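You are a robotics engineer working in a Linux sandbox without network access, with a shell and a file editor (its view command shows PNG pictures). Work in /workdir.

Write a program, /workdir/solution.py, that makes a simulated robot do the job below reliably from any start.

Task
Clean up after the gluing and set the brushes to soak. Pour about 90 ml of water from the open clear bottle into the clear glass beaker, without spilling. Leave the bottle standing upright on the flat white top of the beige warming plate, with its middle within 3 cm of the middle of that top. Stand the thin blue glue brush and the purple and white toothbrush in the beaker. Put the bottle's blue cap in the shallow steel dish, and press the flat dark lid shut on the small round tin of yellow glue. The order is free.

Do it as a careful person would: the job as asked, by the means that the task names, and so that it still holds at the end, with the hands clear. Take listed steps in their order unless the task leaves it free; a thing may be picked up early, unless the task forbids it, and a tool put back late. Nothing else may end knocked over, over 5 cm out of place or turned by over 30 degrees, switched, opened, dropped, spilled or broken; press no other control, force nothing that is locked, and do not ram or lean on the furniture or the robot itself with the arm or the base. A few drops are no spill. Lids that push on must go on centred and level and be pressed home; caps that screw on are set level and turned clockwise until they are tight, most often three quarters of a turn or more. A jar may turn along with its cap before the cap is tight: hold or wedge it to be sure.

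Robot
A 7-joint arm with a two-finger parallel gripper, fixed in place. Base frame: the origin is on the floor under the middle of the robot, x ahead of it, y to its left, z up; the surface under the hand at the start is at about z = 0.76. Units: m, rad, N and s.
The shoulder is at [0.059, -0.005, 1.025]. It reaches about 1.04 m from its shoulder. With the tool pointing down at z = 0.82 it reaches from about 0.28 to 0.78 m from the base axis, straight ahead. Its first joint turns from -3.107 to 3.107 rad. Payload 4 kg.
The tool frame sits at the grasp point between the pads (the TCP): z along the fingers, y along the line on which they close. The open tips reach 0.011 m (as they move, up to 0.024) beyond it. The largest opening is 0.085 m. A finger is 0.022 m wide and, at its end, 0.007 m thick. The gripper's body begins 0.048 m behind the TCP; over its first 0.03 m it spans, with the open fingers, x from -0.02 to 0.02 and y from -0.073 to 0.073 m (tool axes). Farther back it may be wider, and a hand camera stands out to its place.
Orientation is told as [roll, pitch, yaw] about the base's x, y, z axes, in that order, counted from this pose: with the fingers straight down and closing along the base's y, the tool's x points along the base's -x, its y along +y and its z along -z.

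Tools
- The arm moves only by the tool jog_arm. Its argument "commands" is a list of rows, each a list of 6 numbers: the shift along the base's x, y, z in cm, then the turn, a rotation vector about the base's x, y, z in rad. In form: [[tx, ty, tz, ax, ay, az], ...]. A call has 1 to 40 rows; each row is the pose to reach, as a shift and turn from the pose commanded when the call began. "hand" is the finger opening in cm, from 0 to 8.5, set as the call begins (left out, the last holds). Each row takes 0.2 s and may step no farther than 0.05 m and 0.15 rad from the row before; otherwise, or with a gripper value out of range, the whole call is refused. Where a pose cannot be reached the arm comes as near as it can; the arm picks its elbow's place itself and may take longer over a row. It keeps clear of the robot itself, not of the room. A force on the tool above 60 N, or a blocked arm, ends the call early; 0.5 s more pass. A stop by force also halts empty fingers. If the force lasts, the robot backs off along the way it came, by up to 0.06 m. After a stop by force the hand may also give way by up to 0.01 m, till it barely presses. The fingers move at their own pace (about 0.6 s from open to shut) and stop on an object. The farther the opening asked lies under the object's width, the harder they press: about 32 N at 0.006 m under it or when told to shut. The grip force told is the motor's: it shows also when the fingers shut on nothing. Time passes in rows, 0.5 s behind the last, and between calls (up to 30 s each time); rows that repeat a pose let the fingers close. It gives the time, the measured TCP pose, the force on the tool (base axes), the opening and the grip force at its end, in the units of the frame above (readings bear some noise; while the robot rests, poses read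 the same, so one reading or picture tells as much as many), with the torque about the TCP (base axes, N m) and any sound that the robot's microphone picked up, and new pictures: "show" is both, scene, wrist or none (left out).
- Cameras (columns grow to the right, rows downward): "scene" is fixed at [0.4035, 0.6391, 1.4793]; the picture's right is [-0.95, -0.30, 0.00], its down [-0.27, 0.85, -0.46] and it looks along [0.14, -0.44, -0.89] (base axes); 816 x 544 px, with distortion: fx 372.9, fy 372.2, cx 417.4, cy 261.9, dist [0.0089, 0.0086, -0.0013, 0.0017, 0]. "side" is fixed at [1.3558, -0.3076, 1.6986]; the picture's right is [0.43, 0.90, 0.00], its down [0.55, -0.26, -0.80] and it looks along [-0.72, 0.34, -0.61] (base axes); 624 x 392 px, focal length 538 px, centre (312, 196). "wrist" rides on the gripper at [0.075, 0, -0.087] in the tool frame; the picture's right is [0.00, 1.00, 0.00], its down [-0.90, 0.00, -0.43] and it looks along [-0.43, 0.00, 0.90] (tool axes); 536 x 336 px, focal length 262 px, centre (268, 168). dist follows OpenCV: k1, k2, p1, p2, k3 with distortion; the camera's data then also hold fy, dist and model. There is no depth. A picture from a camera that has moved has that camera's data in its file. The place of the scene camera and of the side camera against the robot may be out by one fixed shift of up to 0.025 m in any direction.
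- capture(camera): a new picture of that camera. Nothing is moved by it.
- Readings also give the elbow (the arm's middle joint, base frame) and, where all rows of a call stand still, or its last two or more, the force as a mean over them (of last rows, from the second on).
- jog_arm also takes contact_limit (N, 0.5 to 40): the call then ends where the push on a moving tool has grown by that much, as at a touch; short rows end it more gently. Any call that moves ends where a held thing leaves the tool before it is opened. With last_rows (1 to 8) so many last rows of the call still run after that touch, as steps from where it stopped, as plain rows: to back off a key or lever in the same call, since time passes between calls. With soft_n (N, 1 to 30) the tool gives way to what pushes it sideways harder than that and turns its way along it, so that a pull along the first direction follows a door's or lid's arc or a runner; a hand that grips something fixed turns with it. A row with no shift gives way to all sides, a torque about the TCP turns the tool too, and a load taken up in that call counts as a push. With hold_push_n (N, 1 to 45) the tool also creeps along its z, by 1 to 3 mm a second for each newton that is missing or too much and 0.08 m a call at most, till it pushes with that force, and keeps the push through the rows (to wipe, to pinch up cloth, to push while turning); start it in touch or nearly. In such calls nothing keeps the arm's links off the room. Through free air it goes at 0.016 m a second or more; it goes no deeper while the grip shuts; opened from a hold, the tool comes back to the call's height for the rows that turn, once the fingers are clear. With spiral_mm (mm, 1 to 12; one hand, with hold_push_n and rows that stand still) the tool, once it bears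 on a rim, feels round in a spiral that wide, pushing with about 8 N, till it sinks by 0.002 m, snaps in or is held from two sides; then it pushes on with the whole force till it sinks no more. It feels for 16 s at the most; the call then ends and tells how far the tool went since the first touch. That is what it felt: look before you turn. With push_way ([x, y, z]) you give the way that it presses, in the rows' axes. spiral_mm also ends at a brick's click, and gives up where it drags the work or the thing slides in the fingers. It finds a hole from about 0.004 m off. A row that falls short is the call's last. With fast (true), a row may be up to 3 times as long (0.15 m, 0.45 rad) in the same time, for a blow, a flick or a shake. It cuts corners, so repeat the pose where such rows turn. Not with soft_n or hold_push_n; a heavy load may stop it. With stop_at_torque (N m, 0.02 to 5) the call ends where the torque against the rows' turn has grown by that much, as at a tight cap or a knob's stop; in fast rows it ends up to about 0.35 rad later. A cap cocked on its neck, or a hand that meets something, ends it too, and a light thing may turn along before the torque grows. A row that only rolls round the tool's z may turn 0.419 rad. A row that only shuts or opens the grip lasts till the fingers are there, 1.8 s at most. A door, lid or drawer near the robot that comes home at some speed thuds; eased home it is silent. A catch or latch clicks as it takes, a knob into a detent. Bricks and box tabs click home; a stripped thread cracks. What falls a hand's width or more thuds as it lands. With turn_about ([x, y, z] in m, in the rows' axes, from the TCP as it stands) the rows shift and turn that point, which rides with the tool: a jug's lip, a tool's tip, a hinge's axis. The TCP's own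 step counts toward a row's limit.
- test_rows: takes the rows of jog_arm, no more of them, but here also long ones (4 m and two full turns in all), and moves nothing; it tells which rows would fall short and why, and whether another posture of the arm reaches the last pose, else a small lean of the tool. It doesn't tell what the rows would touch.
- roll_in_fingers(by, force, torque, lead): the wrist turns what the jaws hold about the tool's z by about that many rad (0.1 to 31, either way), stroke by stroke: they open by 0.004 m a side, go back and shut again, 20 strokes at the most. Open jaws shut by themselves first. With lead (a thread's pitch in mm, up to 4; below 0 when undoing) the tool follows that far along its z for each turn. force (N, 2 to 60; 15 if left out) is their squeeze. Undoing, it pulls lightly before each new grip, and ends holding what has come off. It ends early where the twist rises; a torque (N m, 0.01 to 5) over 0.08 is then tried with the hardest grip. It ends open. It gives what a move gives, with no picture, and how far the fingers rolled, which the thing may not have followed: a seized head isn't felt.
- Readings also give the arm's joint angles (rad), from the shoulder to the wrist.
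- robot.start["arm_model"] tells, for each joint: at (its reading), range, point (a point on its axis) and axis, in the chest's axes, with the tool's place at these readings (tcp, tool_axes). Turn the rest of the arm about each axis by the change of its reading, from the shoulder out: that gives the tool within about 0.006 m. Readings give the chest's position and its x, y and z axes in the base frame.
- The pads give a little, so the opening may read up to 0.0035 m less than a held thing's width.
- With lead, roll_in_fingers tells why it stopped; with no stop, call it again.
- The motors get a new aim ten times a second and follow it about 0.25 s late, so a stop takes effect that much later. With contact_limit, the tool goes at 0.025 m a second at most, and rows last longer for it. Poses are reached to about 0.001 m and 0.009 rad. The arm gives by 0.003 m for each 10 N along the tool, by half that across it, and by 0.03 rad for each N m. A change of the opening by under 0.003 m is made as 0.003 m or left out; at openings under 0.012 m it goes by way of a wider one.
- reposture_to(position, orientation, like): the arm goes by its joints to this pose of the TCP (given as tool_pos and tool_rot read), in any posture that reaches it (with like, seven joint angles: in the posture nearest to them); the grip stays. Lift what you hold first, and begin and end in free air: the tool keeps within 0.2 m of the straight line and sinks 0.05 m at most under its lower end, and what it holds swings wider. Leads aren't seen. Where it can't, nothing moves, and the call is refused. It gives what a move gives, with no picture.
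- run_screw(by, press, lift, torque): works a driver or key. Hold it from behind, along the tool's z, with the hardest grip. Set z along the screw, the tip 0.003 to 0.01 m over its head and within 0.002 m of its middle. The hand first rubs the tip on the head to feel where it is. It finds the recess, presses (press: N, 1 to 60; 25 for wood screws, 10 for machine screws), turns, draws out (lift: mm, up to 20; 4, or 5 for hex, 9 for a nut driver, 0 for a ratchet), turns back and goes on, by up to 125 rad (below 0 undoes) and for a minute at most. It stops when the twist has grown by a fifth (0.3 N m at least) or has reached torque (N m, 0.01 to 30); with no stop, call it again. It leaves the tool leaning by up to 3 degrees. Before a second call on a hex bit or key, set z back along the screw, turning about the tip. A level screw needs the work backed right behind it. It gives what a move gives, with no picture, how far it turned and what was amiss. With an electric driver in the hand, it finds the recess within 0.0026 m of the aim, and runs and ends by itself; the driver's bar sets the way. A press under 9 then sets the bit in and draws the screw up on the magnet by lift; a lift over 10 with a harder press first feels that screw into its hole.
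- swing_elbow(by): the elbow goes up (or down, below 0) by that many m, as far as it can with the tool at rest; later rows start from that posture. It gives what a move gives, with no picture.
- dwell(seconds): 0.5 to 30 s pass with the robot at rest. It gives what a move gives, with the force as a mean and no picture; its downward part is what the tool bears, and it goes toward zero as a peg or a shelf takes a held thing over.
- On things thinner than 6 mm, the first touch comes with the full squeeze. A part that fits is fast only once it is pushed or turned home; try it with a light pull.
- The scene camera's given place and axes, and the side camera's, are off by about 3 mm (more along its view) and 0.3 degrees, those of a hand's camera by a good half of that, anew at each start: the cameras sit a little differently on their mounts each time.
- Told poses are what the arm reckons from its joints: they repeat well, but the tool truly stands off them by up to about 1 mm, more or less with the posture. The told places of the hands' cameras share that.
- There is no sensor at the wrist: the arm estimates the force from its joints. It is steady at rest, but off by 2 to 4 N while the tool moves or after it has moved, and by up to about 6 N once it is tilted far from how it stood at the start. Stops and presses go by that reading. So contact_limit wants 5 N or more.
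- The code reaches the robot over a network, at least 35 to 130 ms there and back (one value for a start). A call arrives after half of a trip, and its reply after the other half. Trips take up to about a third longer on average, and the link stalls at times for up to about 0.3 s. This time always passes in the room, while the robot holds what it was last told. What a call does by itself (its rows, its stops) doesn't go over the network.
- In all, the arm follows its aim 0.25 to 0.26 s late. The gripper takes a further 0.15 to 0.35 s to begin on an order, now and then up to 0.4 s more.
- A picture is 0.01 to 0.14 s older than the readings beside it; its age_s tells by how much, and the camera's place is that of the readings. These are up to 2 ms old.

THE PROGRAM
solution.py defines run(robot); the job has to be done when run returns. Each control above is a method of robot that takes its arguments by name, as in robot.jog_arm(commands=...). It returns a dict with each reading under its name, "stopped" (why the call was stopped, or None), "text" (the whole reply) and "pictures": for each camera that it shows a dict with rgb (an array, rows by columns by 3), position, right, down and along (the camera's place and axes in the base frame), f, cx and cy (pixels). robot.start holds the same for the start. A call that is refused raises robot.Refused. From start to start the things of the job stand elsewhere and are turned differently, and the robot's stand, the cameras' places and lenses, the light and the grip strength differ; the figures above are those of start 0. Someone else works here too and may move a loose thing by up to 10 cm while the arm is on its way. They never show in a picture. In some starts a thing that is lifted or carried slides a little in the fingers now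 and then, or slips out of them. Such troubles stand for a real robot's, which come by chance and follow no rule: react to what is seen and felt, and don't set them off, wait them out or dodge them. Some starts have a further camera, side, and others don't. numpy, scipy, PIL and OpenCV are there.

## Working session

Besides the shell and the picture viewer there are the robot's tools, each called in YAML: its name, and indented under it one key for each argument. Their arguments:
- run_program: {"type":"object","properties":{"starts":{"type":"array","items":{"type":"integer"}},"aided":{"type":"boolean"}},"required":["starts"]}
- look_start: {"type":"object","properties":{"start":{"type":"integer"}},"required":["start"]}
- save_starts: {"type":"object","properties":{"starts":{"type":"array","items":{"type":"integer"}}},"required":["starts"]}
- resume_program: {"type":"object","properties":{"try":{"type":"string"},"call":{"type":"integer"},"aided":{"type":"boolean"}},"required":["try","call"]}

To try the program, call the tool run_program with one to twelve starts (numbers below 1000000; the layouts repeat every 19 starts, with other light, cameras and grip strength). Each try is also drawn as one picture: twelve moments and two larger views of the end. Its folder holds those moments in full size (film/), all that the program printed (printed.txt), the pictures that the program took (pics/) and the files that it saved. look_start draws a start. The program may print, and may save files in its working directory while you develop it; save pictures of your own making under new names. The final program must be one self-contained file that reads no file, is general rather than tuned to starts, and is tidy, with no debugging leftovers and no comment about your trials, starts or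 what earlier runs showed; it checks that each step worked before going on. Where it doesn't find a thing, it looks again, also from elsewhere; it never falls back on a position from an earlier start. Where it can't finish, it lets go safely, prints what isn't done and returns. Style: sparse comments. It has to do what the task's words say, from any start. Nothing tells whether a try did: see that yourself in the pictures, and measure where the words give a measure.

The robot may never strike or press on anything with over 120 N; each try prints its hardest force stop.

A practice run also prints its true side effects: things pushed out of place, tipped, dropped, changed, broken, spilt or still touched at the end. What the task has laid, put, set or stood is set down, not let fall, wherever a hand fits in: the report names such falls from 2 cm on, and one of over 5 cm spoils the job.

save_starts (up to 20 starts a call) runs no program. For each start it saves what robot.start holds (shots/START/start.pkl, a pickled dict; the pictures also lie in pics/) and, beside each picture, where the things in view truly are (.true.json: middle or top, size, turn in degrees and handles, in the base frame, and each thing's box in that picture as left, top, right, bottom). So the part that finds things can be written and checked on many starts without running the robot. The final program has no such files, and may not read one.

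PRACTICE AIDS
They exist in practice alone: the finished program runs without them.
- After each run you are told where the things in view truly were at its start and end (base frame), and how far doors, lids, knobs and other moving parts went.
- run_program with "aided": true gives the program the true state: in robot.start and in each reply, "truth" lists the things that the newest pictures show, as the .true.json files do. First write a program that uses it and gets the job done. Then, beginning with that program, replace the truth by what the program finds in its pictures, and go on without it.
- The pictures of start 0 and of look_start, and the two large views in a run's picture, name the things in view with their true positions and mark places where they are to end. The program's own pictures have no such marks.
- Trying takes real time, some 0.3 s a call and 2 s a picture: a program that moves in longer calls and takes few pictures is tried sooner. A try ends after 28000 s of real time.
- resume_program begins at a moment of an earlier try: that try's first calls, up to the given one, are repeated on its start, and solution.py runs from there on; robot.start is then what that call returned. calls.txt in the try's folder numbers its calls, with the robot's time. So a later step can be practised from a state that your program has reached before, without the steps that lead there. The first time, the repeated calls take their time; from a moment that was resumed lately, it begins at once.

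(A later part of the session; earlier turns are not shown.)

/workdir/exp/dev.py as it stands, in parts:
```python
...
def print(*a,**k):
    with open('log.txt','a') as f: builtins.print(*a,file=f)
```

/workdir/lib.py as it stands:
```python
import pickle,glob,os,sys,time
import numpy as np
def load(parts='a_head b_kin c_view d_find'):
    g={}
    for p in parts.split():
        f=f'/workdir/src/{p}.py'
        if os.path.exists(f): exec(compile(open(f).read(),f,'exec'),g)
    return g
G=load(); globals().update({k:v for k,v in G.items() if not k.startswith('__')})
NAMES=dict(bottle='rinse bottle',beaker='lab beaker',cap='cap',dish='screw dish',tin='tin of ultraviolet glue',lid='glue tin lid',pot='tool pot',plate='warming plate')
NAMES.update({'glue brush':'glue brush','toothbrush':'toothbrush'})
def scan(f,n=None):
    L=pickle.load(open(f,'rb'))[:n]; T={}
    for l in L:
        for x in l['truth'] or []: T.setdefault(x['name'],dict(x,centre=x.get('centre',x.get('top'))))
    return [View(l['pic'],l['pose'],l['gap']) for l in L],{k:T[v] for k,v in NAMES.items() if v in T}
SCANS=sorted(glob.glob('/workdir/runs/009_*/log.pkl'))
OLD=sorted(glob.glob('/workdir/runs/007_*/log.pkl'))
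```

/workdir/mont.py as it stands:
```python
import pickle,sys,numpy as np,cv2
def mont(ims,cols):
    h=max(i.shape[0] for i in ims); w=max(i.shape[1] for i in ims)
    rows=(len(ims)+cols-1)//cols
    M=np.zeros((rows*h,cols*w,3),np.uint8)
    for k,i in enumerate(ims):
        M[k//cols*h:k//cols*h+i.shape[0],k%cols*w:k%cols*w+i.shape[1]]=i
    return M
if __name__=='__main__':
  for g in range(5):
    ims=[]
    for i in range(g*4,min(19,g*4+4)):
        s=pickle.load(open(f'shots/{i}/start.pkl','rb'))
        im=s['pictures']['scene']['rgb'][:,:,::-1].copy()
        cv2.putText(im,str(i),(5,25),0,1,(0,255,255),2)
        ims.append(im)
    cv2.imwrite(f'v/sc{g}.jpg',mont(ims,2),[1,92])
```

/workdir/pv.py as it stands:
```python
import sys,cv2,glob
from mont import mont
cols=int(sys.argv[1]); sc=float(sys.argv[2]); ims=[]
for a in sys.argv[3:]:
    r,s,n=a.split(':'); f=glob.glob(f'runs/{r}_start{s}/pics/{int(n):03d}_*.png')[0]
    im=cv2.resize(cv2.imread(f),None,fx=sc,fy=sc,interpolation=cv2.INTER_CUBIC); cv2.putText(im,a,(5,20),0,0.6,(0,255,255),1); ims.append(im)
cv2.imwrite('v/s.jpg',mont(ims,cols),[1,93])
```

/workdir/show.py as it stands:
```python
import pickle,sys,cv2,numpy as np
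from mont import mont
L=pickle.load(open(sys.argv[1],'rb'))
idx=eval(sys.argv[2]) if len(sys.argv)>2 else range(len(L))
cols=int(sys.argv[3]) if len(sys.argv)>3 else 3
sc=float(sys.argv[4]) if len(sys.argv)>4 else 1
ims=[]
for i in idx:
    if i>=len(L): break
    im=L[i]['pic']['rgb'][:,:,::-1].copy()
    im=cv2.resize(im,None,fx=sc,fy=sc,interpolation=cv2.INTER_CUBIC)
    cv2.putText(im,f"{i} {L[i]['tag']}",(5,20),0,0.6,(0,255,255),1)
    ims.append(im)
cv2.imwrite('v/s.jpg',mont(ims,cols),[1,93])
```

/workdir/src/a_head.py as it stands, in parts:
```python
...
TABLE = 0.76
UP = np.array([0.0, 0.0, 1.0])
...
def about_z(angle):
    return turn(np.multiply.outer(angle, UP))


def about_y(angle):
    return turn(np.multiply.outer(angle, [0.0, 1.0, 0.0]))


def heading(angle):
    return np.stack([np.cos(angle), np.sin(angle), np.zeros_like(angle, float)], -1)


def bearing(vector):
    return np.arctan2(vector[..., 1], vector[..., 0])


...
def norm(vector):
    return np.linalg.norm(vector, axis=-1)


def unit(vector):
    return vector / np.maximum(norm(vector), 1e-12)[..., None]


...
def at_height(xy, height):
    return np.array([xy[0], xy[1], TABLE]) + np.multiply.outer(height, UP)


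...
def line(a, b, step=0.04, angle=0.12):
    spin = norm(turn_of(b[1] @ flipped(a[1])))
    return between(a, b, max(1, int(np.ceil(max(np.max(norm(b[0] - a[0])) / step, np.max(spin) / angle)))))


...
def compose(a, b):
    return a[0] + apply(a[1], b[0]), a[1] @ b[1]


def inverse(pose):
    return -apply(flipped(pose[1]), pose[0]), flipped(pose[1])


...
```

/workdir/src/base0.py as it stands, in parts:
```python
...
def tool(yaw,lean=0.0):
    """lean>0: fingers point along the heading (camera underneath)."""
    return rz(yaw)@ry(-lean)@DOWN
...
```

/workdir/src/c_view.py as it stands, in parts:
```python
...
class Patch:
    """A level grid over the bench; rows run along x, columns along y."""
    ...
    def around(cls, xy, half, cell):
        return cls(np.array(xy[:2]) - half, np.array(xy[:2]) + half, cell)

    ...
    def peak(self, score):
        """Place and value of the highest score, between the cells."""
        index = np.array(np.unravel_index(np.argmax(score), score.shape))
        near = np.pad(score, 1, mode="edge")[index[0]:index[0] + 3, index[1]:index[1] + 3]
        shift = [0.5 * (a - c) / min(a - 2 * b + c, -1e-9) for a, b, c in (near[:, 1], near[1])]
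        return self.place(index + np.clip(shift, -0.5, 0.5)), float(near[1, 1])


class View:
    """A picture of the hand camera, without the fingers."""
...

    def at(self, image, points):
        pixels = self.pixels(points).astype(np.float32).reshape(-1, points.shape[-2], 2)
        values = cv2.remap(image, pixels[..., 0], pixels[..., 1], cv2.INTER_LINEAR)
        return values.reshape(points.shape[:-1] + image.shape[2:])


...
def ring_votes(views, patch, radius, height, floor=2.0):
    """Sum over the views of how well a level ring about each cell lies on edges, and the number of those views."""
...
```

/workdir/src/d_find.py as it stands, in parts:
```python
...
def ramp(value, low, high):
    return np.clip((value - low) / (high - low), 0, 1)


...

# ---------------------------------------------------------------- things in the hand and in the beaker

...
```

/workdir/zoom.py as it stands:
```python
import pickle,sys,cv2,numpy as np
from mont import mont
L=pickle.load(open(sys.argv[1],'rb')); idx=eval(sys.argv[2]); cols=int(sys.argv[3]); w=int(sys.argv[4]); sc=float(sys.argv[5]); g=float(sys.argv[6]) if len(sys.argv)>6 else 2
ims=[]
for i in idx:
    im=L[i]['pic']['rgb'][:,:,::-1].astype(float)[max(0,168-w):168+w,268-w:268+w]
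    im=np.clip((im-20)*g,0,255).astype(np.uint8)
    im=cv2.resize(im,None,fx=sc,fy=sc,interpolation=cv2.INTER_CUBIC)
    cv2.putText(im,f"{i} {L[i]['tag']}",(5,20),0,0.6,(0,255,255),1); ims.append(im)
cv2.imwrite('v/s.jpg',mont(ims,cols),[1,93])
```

View /workdir/v/a.jpg

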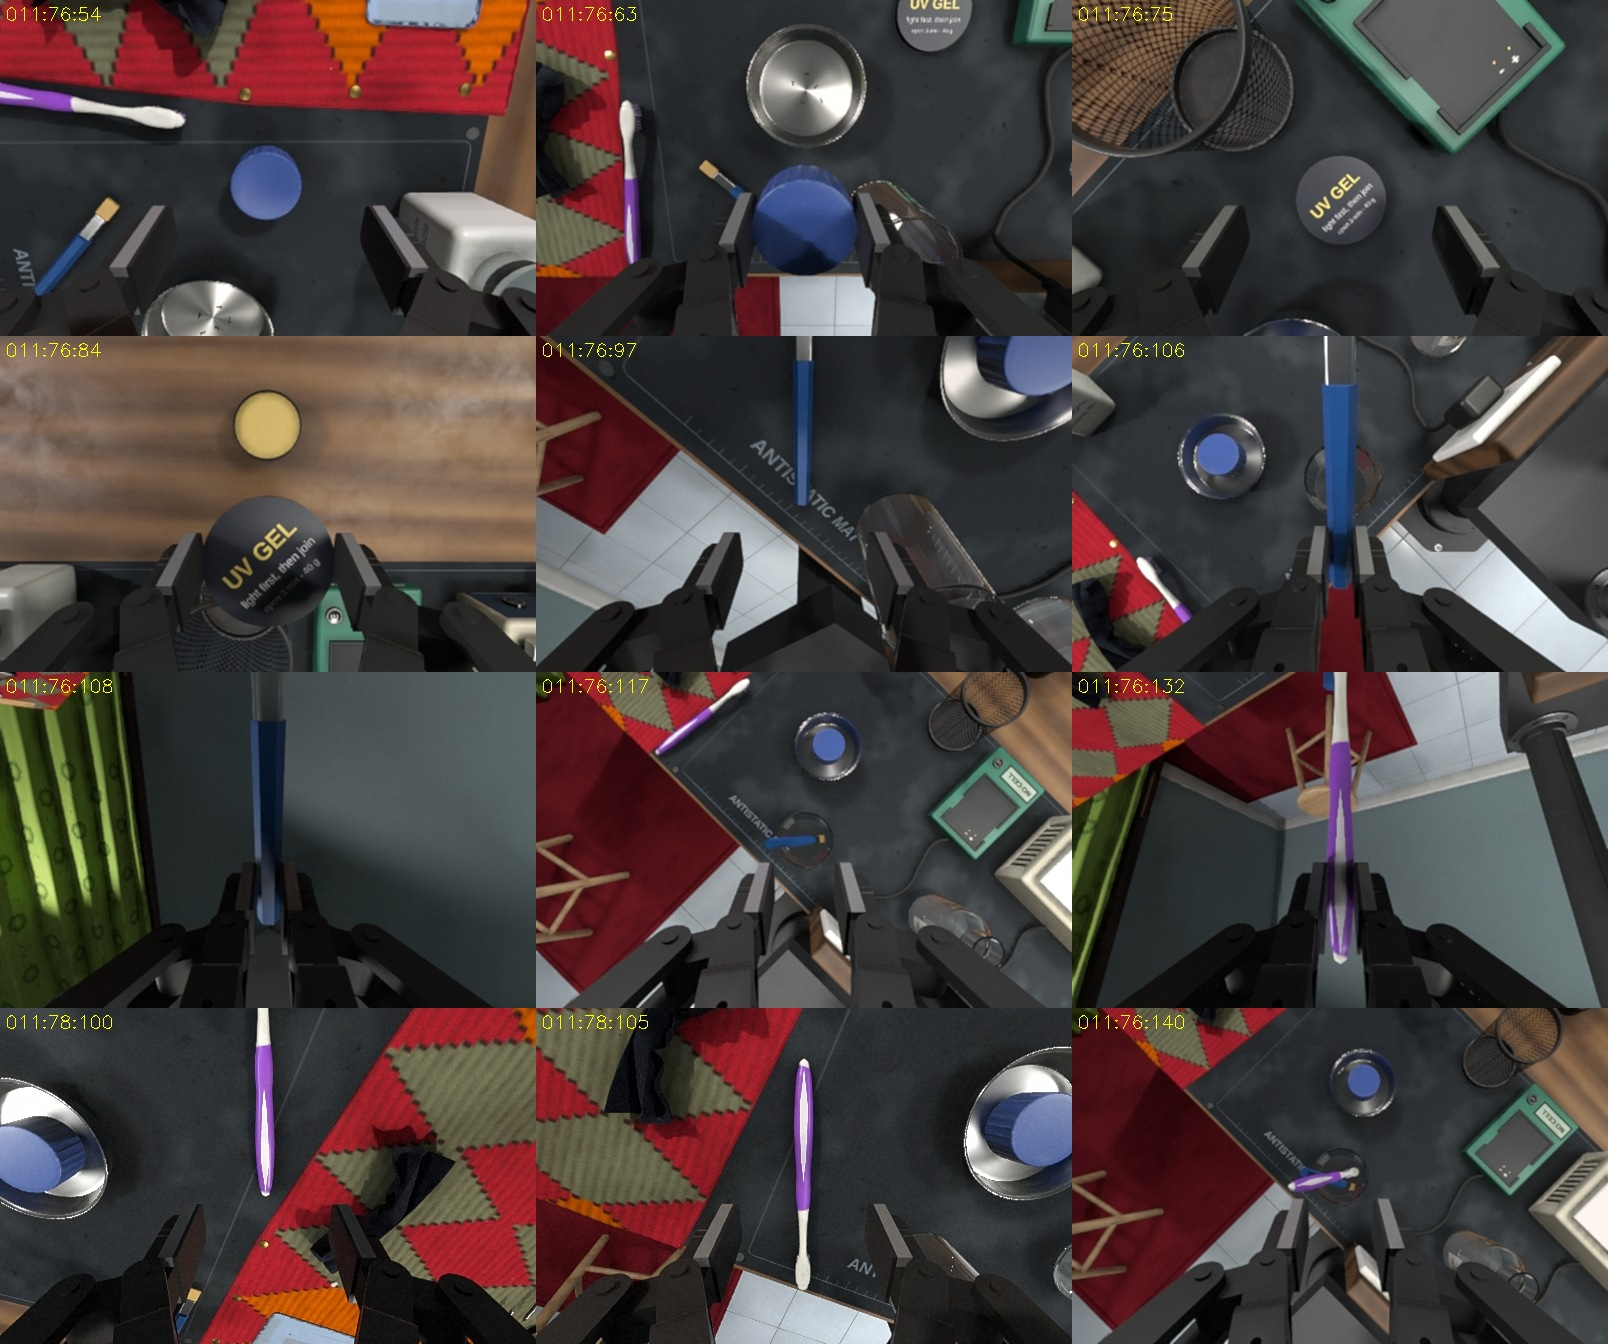

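View /workdir/v/s.jpg

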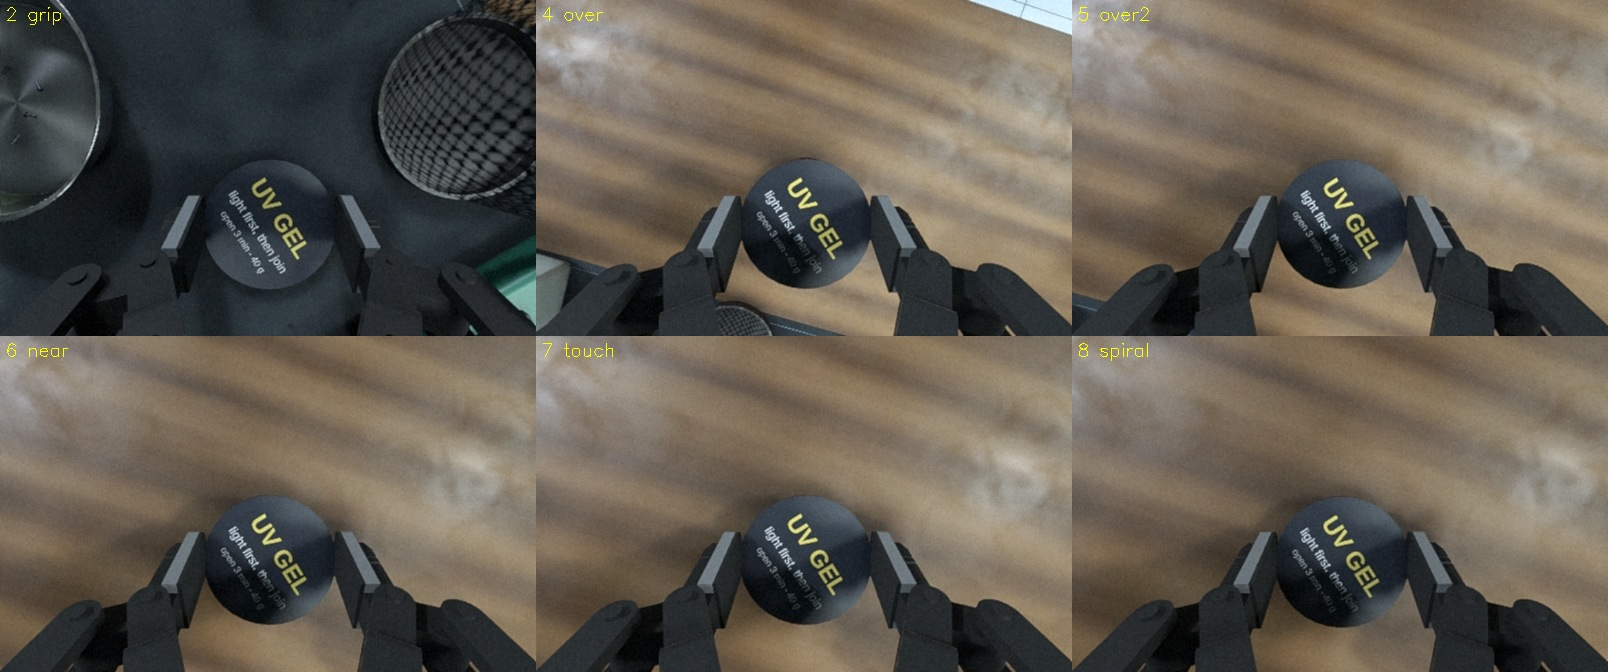

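```bash
cd /workdir
python3 - <<'EOF'
import pickle
for r in ('005','006'):
    L=pickle.load(open(f'/workdir/runs/{r}_start0/log.pkl','rb')); print(r,[f"{i}:{l['tag']}" for i,l in enumerate(L)])
EOF
python3 show.py runs/005_start0/log.pkl "[0,2,3,4,11,13,15,18,19,20,23,24]" 3 1
```

```text
005 ['0:pre', '1:grip', '2:lift', '3:over', '4:63', '5:68', '6:70', '7:72', '8:74', '9:76', '10:78', '11:80', '12:82', '13:84', '14:86', '15:88', '16:90', '17:92', '18:94', '19:back', '20:level', '21:set', '22:left']
006 ['0:0.8 1.57', '1:2.2 1.1', '2:2.2 0.8', '3:3.0 0.8', '4:4.2 0.8', '5:3 0.55', '6:b 0.0 1.57', '7:b 3.0 1.0', '8:b 4.5 0.7']
```

View /workdir/v/s.jpg

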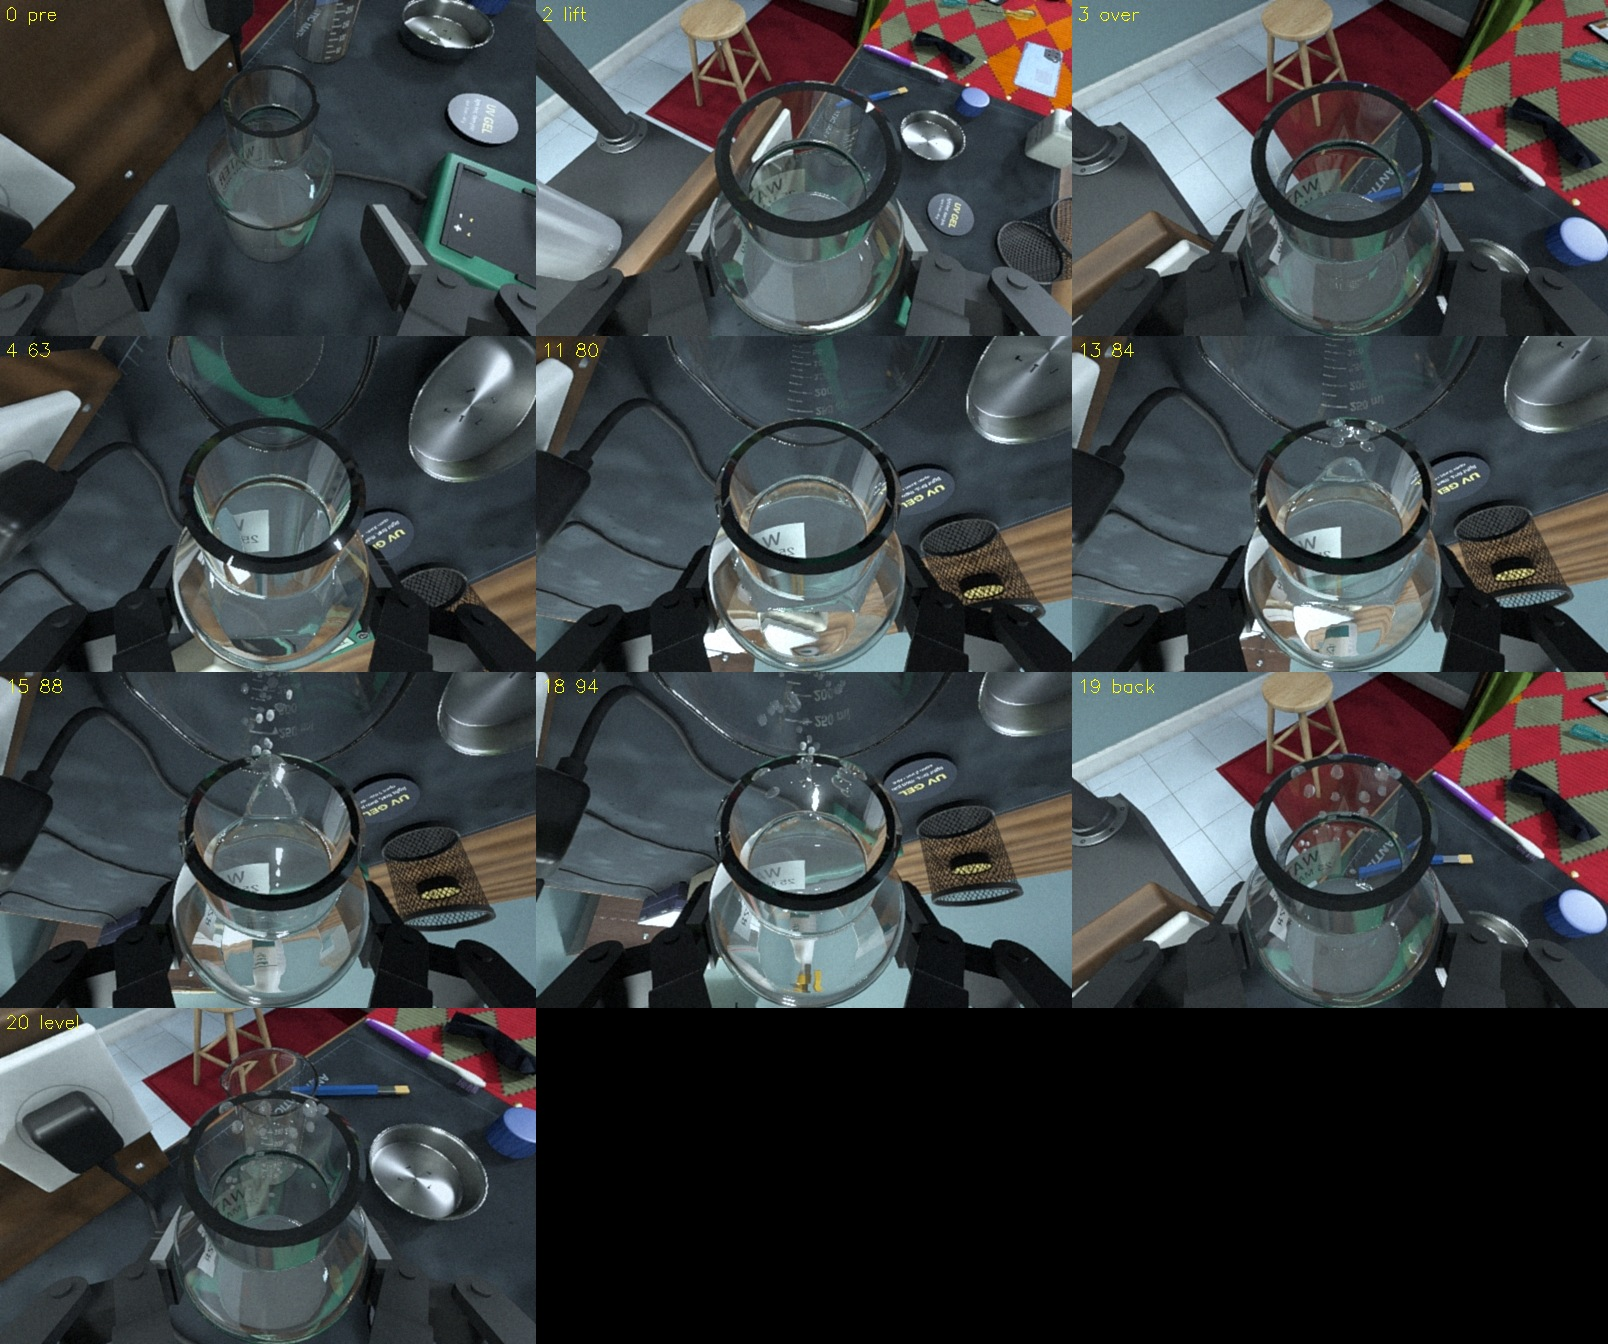

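```bash
cd /workdir && python3 zoom.py runs/006_start0/log.pkl "[0,1,2,3,4,5,6,7,8]" 3 85 3 2.0
```

```text
(no output)
```

View /workdir/v/s.jpg

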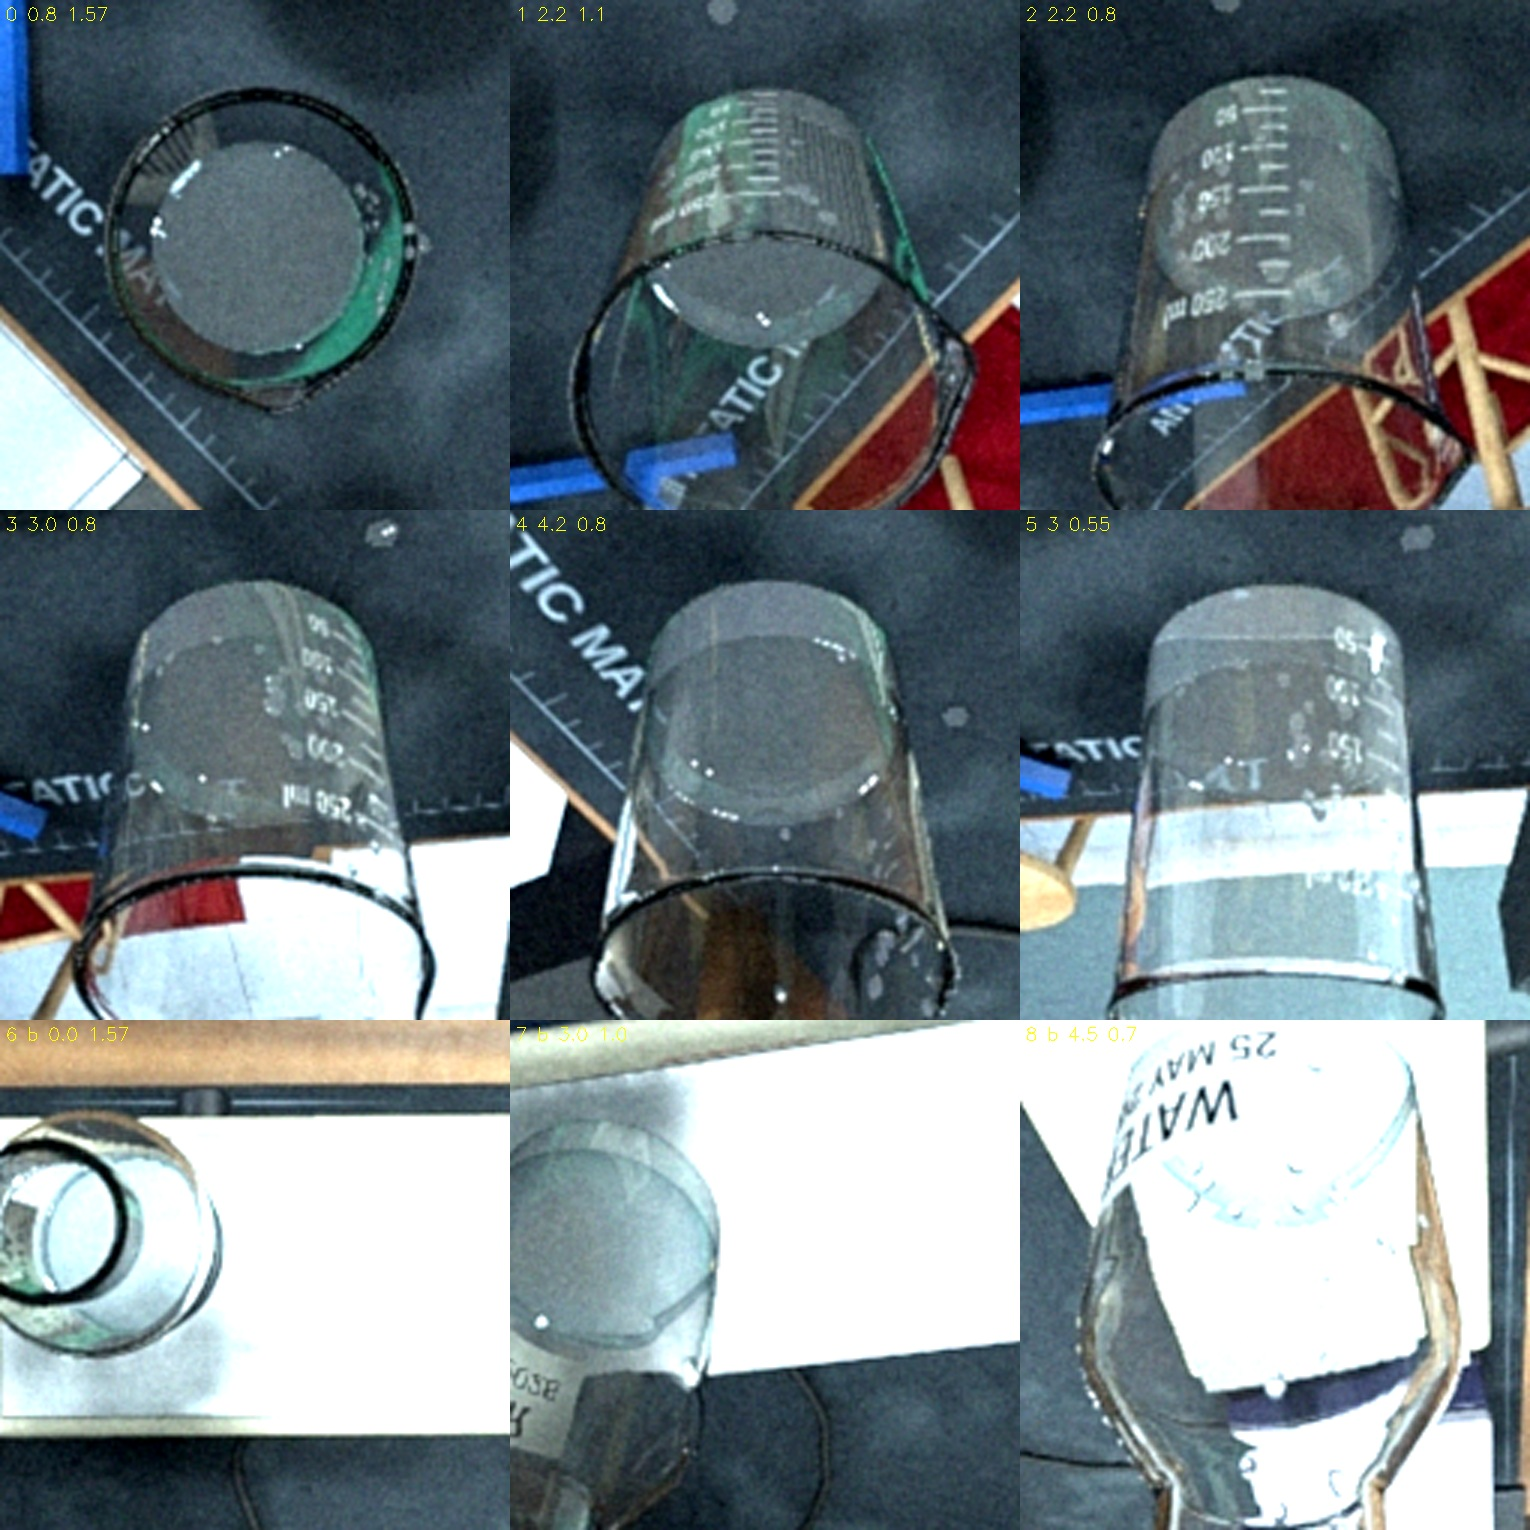

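```bash
cd /workdir && cat runs/005_start0/printed.txt runs/005_start0/log.txt 2>/dev/null | grep -E '^[0-9]+ \[' | cut -c1-80; python3 - <<'EOF'
from lib import *
L=pickle.load(open('runs/006_start0/log.pkl','rb'))
ims=[]
for i in (1,2,3,5):
    l=L[i]; v=View(l['pic'],l['pose'],l['gap']); k=np.array([x for x in l['truth'] if x['name']=='lab beaker'][0]['centre'])
    tot,cnt=ring_votes([v],(P:=Patch.around(k,.05,.0005)),.0335,.094); xy,s=P.peak(tot/np.maximum(cnt,.3)); print(xy,k,s)
    b=bearing(v.position-k); ang,h=np.meshgrid(b+np.linspace(-1.3,1.3,260),np.linspace(.1,-.005,421))
    pts=np.r_[k[:2],TABLE]+.0335*heading(ang)+h[...,None]*UP
    im=np.clip((v.at(v.rgb,pts)-20)*2,0,255).astype(np.uint8)[...,::-1].copy()
    for mm in range(0,100,10): y=int((.1-mm/1000)/.00025); cv2.line(im,(0,y),(12,y),(0,255,255),1); cv2.putText(im,str(mm),(14,y+4),0,.35,(0,255,255))
    ims.append(cv2.resize(im,None,fx=1.5,fy=1.5))
cv2.imwrite('v/s.jpg',np.hstack(ims))
EOF
```

```text
68 [-4.3, -4.3, -4.3, -4.29] {'mean force', "joints allow a turn about the tool'
70 [-4.59, -4.59, -4.6, -4.59] {'mean force', "joints allow a turn about the too
72 [-4.73, -4.74, -4.72, -4.72] {'mean force', "joints allow a turn about the to
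74 [-4.26, -4.25, -4.28, -4.28] {'mean force', "joints allow a turn about the to
76 [-4.55, -4.53, -4.5, -4.48] {'mean force', "joints allow a turn about the too
78 [-4.83, -4.82, -4.83, -4.83] {'mean force', "joints allow a turn about the to
80 [-4.47, -4.44, -4.43, -4.46] {'mean force', "joints allow a turn about the to
82 [-4.29, -4.34, -4.34, -4.32] {'mean force', "joints allow a turn about the to
84 [-4.13, -4.13, -4.13, -4.16] {'mean force', "joints allow a turn about the to
86 [-3.85, -3.83, -3.81, -3.8] {'mean force', "joints allow a turn about the too
88 [-4.54, -4.47, -4.43, -4.44] {'mean force', "joints allow a turn about the to
90 [-4.55, -4.5, -4.46, -4.45] {'mean force', "joints allow a turn about the too
92 [-4.37, -4.34, -4.32, -4.28] {'mean force', "joints allow a turn about the to
94 [-4.27, -4.22, -4.22, -4.23] {'mean force', "joints allow a turn about the toTraceback (most recent call last):
  File "<stdin>", line 5, in <module>
TypeError: 'NoneType' object is not iterable
```

View /workdir/v/s.jpg

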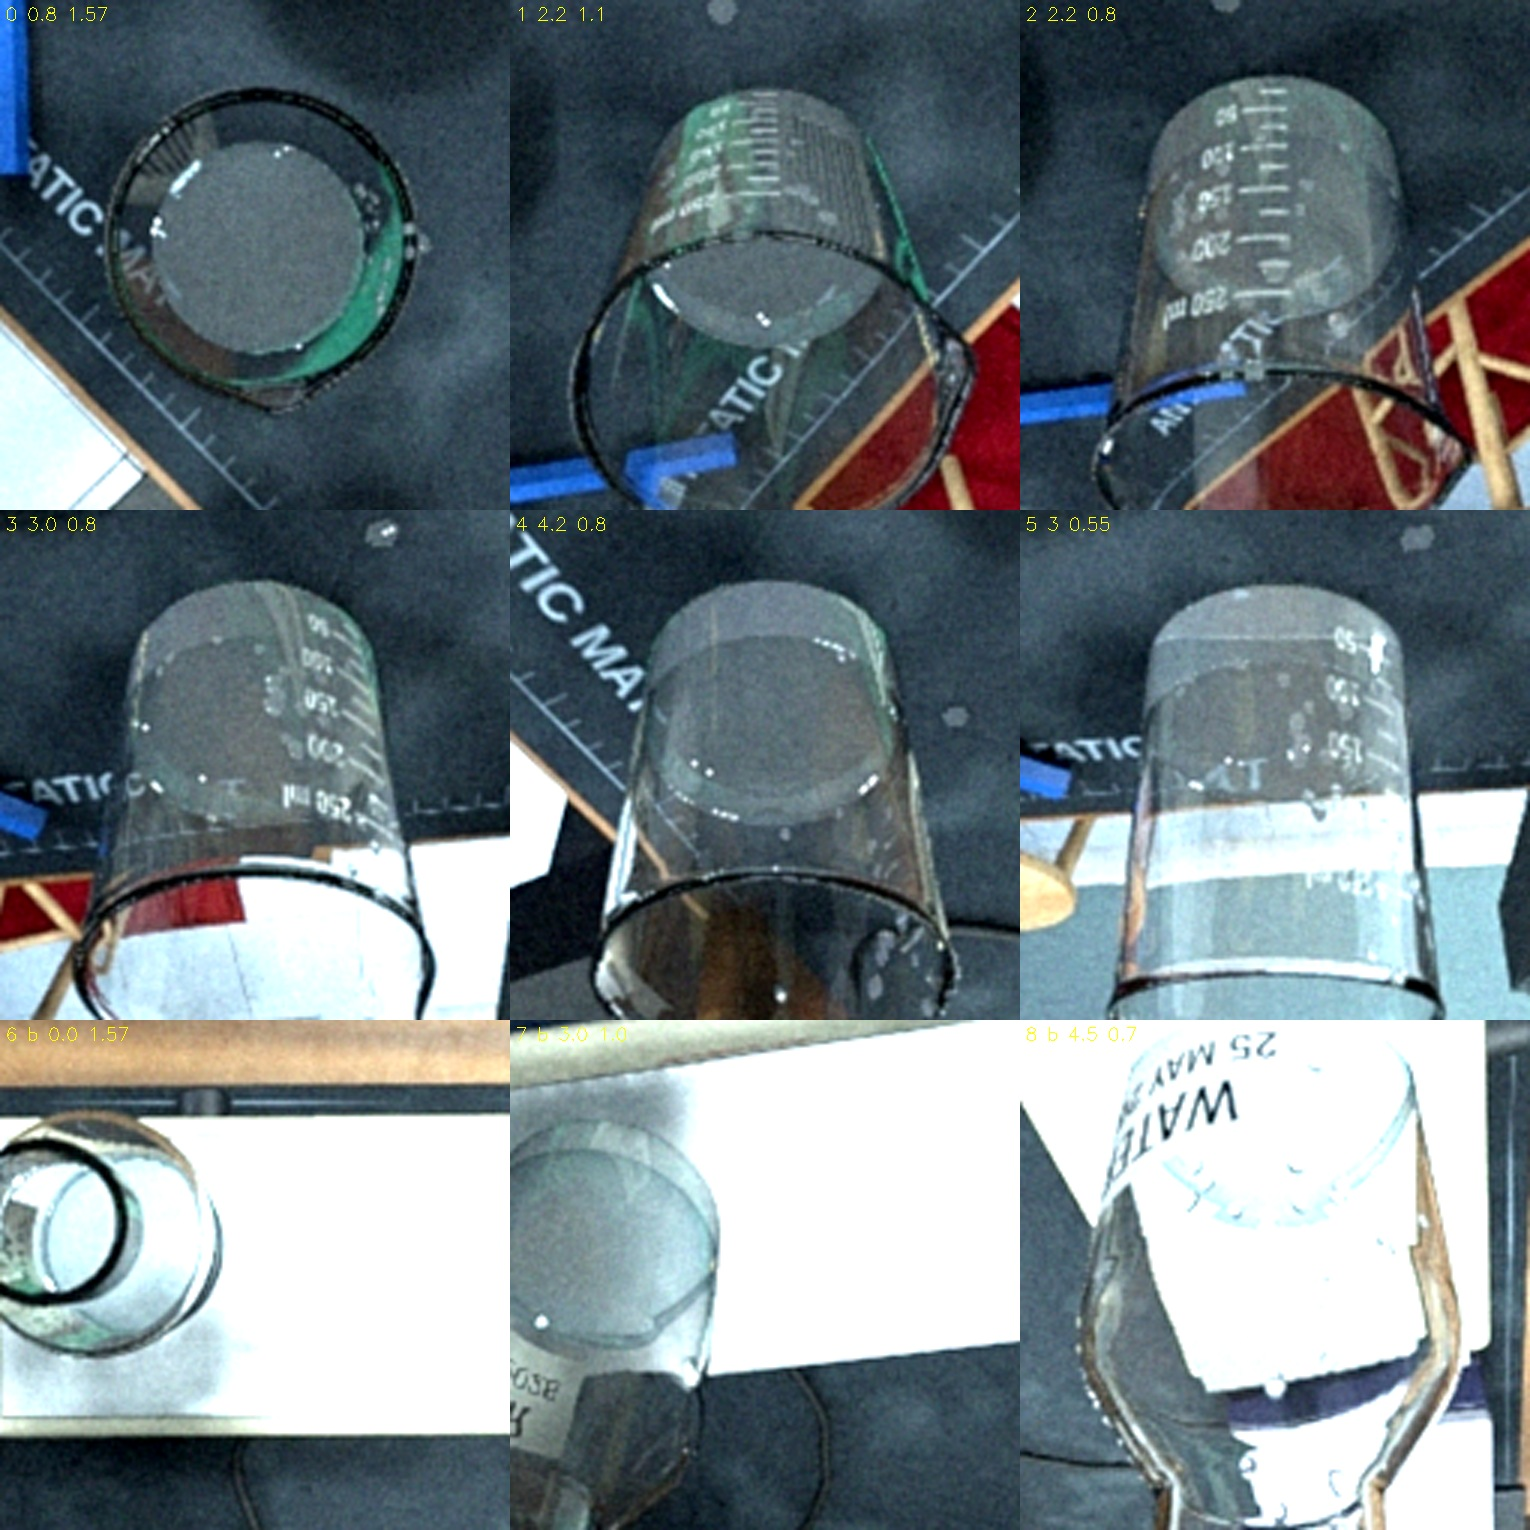

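```bash
cd /workdir && python3 - <<'EOF'
from lib import *
L=pickle.load(open('runs/006_start0/log.pkl','rb'))
ims=[]; V=[View(l['pic'],l['pose'],l['gap']) for l in L[:6]]; k=np.array([.312,.324,0])
tot,cnt=ring_votes(V,(P:=Patch.around(k,.06,.0005)),.0335,.094); xy,s=P.peak(tot/np.maximum(cnt,3)); print(xy,k,s); k[:2]=xy
for i in (1,2,3,5):
    v=V[i]
    b=bearing(v.position-k); ang,h=np.meshgrid(b+np.linspace(-1.3,1.3,260),np.linspace(.1,-.005,421))
    pts=np.r_[k[:2],TABLE]+.0335*heading(ang)+h[...,None]*UP
    im=np.clip((v.at(v.rgb,pts)-20)*2,0,255).astype(np.uint8)[...,::-1].copy()
    for mm in range(0,100,10): y=int((.1-mm/1000)/.00025); cv2.line(im,(0,y),(12,y),(0,255,255),1); cv2.line(im,(128,y),(132,y),(0,255,255),1); cv2.putText(im,str(mm),(14,y+4),0,.35,(0,255,255))
    ims.append(cv2.resize(im,None,fx=1.5,fy=1.5))
cv2.imwrite('v/s.jpg',np.hstack(ims))
EOF
```

```text
[0.31295546 0.32317388] [0.312 0.324 0.   ] 0.5633474588394165
```

View /workdir/v/s.jpg

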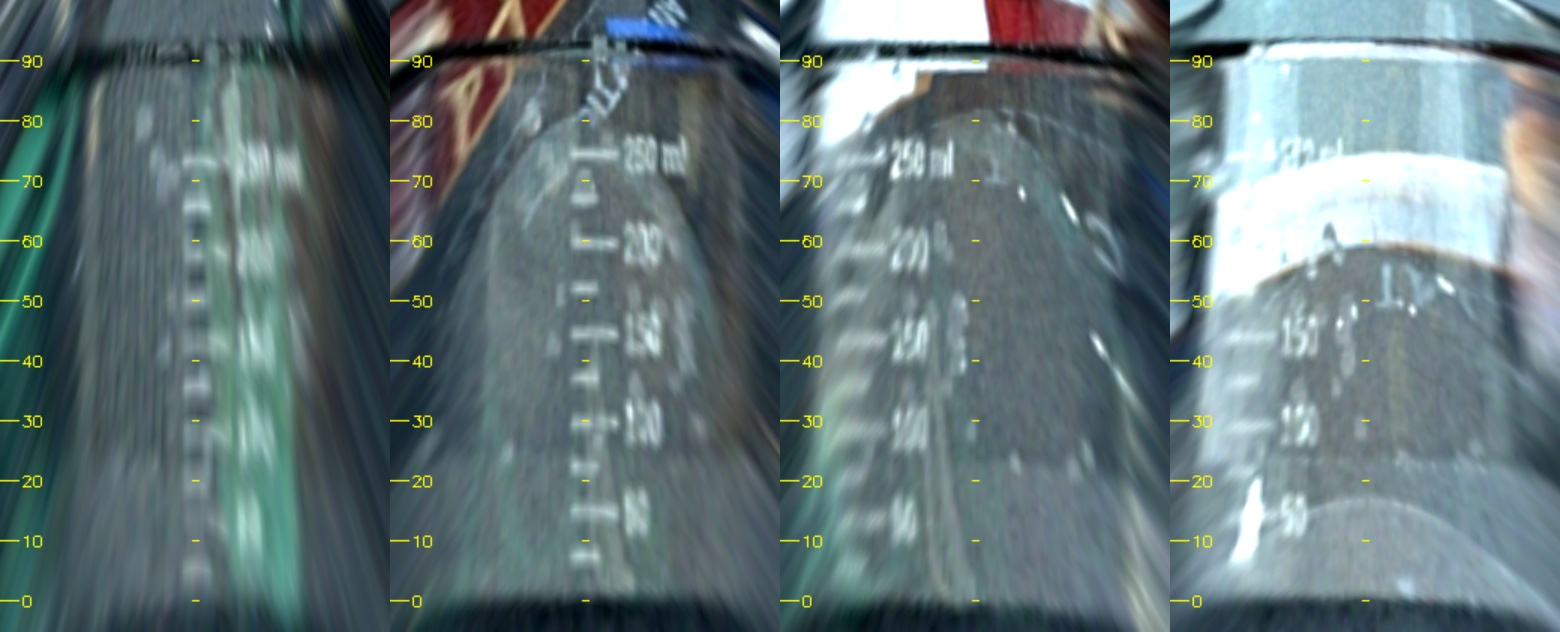

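```bash
cd /workdir
python3 - <<'EOF'
s=open('/workdir/src/d_find.py').read()
i=s.index('# ---------------------------------------------------------------- things in the hand')
s=s[:i]+'''# ---------------------------------------------------------------- close measuring

def circle(radius, height, count=48):
    return radius * heading(np.arange(count) * 2 * np.pi / count) + height * UP


def placed(pose, points):
    return pose[0] + points @ pose[1].T


def silhouette(view, pose, radius, height):
    """Outline of a low cylinder: its foot where the wall faces the camera, else its top."""
    foot = placed(pose, circle(radius, 0.0, 72))
    facing = ((foot - pose[0]) * (view.position - foot)).sum(-1) > 0
    return foot + np.where(facing, 0.0, height)[:, None] * pose[1][:, 2]


def trace(view, outline, spreads, reaches):
    """Offsets, each about within its spread, that lay closed curves on edges; and the share of the curves that do."""
    offsets, share = np.zeros(len(spreads)), 0.0
    for reach in reaches:
        pixels = view.pixels(outline(offsets))
        normal = unit(np.roll(pixels, 1, -2) - np.roll(pixels, -1, -2))[..., ::-1] * [1, -1]
        steps = np.arange(-reach, reach + 0.01, 0.2)
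        samples = pixels[..., None, :] + steps[:, None] * normal[..., None, :]
        step = 0.8 * normal[..., None, :]
        edge = norm(view.sample(view.rgb, samples + step) - view.sample(view.rgb, samples - step))
        edge = ndimage.gaussian_filter1d(ndimage.uniform_filter1d(edge, 3, -2, mode="wrap"), 3.0, -1)
        goal = (pixels * normal).sum(-1) + steps[edge.argmax(-1)]
        seen = view.sample(view.free, samples).min(-1) > 0.99
        weight = seen * ramp(edge.max(-1) - edge.min(-1), 2, 14)

        def misses(trial):
            return (view.pixels(outline(trial)) * normal).sum(-1) - goal

        offsets = optimize.least_squares(lambda t: np.r_[(weight * misses(t)).ravel(), 0.5 * t / spreads], offsets,
                                         x_scale=spreads, loss="cauchy", f_scale=0.12 * reach + 0.2).x
        share = ((weight > 0.2) & (np.abs(misses(offsets)) < 0.8)).sum() / max(seen.sum(), 20)
    return offsets, share


def slid(held, offsets):
    """Pose in the tool frame of a thing that has shifted and turned about the line between the pads."""
    spin = about_y(offsets[3])
    return spin @ held[0] + offsets[:3], spin @ held[1]
'''
open('/workdir/src/d_find.py','w').write(s)
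s=open('/workdir/src/c_view.py').read()
s=s.replace('''    def at(self, image, points):
        pixels = self.pixels(points).astype(np.float32).reshape(-1, points.shape[-2], 2)
        values = cv2.remap(image, pixels[..., 0], pixels[..., 1], cv2.INTER_LINEAR)
        return values.reshape(points.shape[:-1] + image.shape[2:])
''','''    @staticmethod
    def sample(image, pixels):
        rows = pixels.astype(np.float32).reshape(-1, pixels.shape[-2], 2)
        values = cv2.remap(image, rows[..., 0], rows[..., 1], cv2.INTER_LINEAR)
        return values.reshape(pixels.shape[:-1] + image.shape[2:])

    def at(self, image, points):
        return self.sample(image, self.pixels(points))
''')
open('/workdir/src/c_view.py','w').write(s)
EOF
cat > t12.py <<'EOF'
from lib import *
from mont import mont
L=pickle.load(open('runs/010_start0/log.pkl','rb')); ims=[]
def draw(v,pts,tag):
    px=v.pixels(pts).reshape(-1,2); c=np.round(px.mean(0)).astype(int); w=110
    im=cv2.warpAffine(np.clip(v.rgb*1.6,0,255).astype(np.uint8)[...,::-1],np.array([[2.4,0,-2.4*(c[0]-w)],[0,2.4,-2.4*(c[1]-w)]]),(528,528),flags=cv2.INTER_CUBIC)
    for p in (px-c+w)*2.4: cv2.circle(im,(int(p[0]*16),int(p[1]*16)),16,(0,0,255),-1,cv2.LINE_AA,4)
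    cv2.putText(im,tag,(5,20),0,.6,(0,255,255),1); ims.append(im)
for i in (2,3,4,5,6,7,8):
    l=L[i]; v=View(l['pic'],l['pose'],l['gap']); tool=l['pose']
    if i==2: held=compose(inverse(tool),(at_height((.5005,.29),0.),about_z(1.0))); held[0][1]=0
    for R,H in [(.0315,.008)]:
        f=lambda o:silhouette(v,compose(tool,slid(held,o)),R,H)
        o,s=trace(v,f,np.array([.004,.002,.004,.05]),(8,4,2,1.6)); p=compose(tool,slid(held,o))
        t=[x for x in l['truth'] if x['name']=='glue tin lid'][0]
        print(l['tag'],(o*1000).round(1),round(s,2),(p[0]+.004*p[1][:,2]).round(4),t['centre'],t['tilt'])
    if i in(2,5,7): draw(v,f(o),l['tag'])
L=pickle.load(open('runs/005_start0/log.pkl','rb'))
for i in (1,2,3,4,11,15,18,19,20):
    l=L[i]; v=View(l['pic'],l['pose'],l['gap']); tool=l['pose']
    if i==1: held=compose(inverse(tool),(at_height((.366,.1),0.),about_z(bearing(tool[1][:,0]))))
    f=lambda o:placed(compose(tool,slid(held,o)),np.array([circle(.0155+o[4],.136,72),circle(.0193+o[5],.136,72)]))
    o,s=trace(v,f,np.array([.002,.002,.002,.03,.002,.002]),(7,4,2,1.6)); p=compose(tool,slid(held,o))
    t=[x for x in l['truth'] if x['name']=='rinse bottle'][0]
    print(l['tag'],(o*1000).round(1),round(s,2),(p[0]+.068*p[1][:,2]).round(4),np.degrees(np.arccos(p[1][2,2])).round(1),t['centre'],t['tilt'])
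    if i in (1,3,15): draw(v,f(o),l['tag'])
cv2.imwrite('v/s.jpg',mont(ims,3),[1,92])
EOF
python3 t12.py
```

```text
grip [-0.   1.   0.7 17.4] 0.83 [0.5014 0.29   0.7633] [0.501, 0.29, 0.764] 1
up [  0.9   1.    2.  -32.9] 0.83 [0.5011 0.2897 1.0432] [0.5, 0.29, 1.045] 1
over [ 0.8  1.1  1.1 -2.9] 0.82 [0.7721 0.2649 0.874 ] [0.771, 0.266, 0.875] 1
over2 [ 0.6  1.   1.6 -4.7] 0.83 [0.7722 0.2652 0.8243] [0.771, 0.266, 0.826] 1
near [ 0.7  1.2  0.7 10.3] 0.76 [0.7717 0.2647 0.7905] [0.771, 0.266, 0.792] 1
touch [ 0.   0.9  1.5 15.7] 0.67 [0.7719 0.2652 0.7825] [0.771, 0.266, 0.784] 0
spiral [ 0.3  1.1 -0.1 -1. ] 0.75 [0.7693 0.2627 0.7762] [0.769, 0.264, 0.778] 0
grip [ 0.7  0.8  0.5  0.3 -0.  -0.9] 0.85 [0.3663 0.1012 0.8283] 0.0 [0.366, 0.1, 0.828] 0
lift [ 0.4  1.   0.4 -0.6 -0.  -0.9] 0.89 [0.3665 0.101  1.0178] 0.0 [0.366, 0.1, 1.018] 0
over [ 0.5  0.8  0.5  0.4  0.  -0.9] 0.86 [0.3334 0.3043 0.9562] 0.1 [0.334, 0.303, 0.956] 0
63 [ 0.8  1.   0.5  0.7  0.1 -0.8] 0.94 [0.3698 0.27   0.8816] 63.0 [0.37, 0.269, 0.882] 63
80 [ 0.9  1.   0.5 -3.5  0.2 -1.1] 0.76 [0.3711 0.2691 0.8825] 80.2 [0.371, 0.268, 0.883] 80
88 [ 0.8  0.8  0.5 -3.8  0.1 -0.8] 0.8 [0.3701 0.2702 0.8901] 88.5 [0.37, 0.269, 0.891] 88
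94 [ 0.5  1.2  0.3 -4.8  0.2 -0.8] 0.78 [0.3681 0.2721 0.8974] 94.6 [0.368, 0.271, 0.898] 94
back [ 0.2  0.8  0.3 -0.8  0.  -0.9] 0.87 [0.3343 0.3043 0.9569] 0.2 [0.334, 0.303, 0.957] 0
level [ 0.4  0.7  0.4 -2.4  0.1 -0.8] 0.8 [0.4063 0.2352 0.8765] 0.4 [0.406, 0.234, 0.876] 0
```

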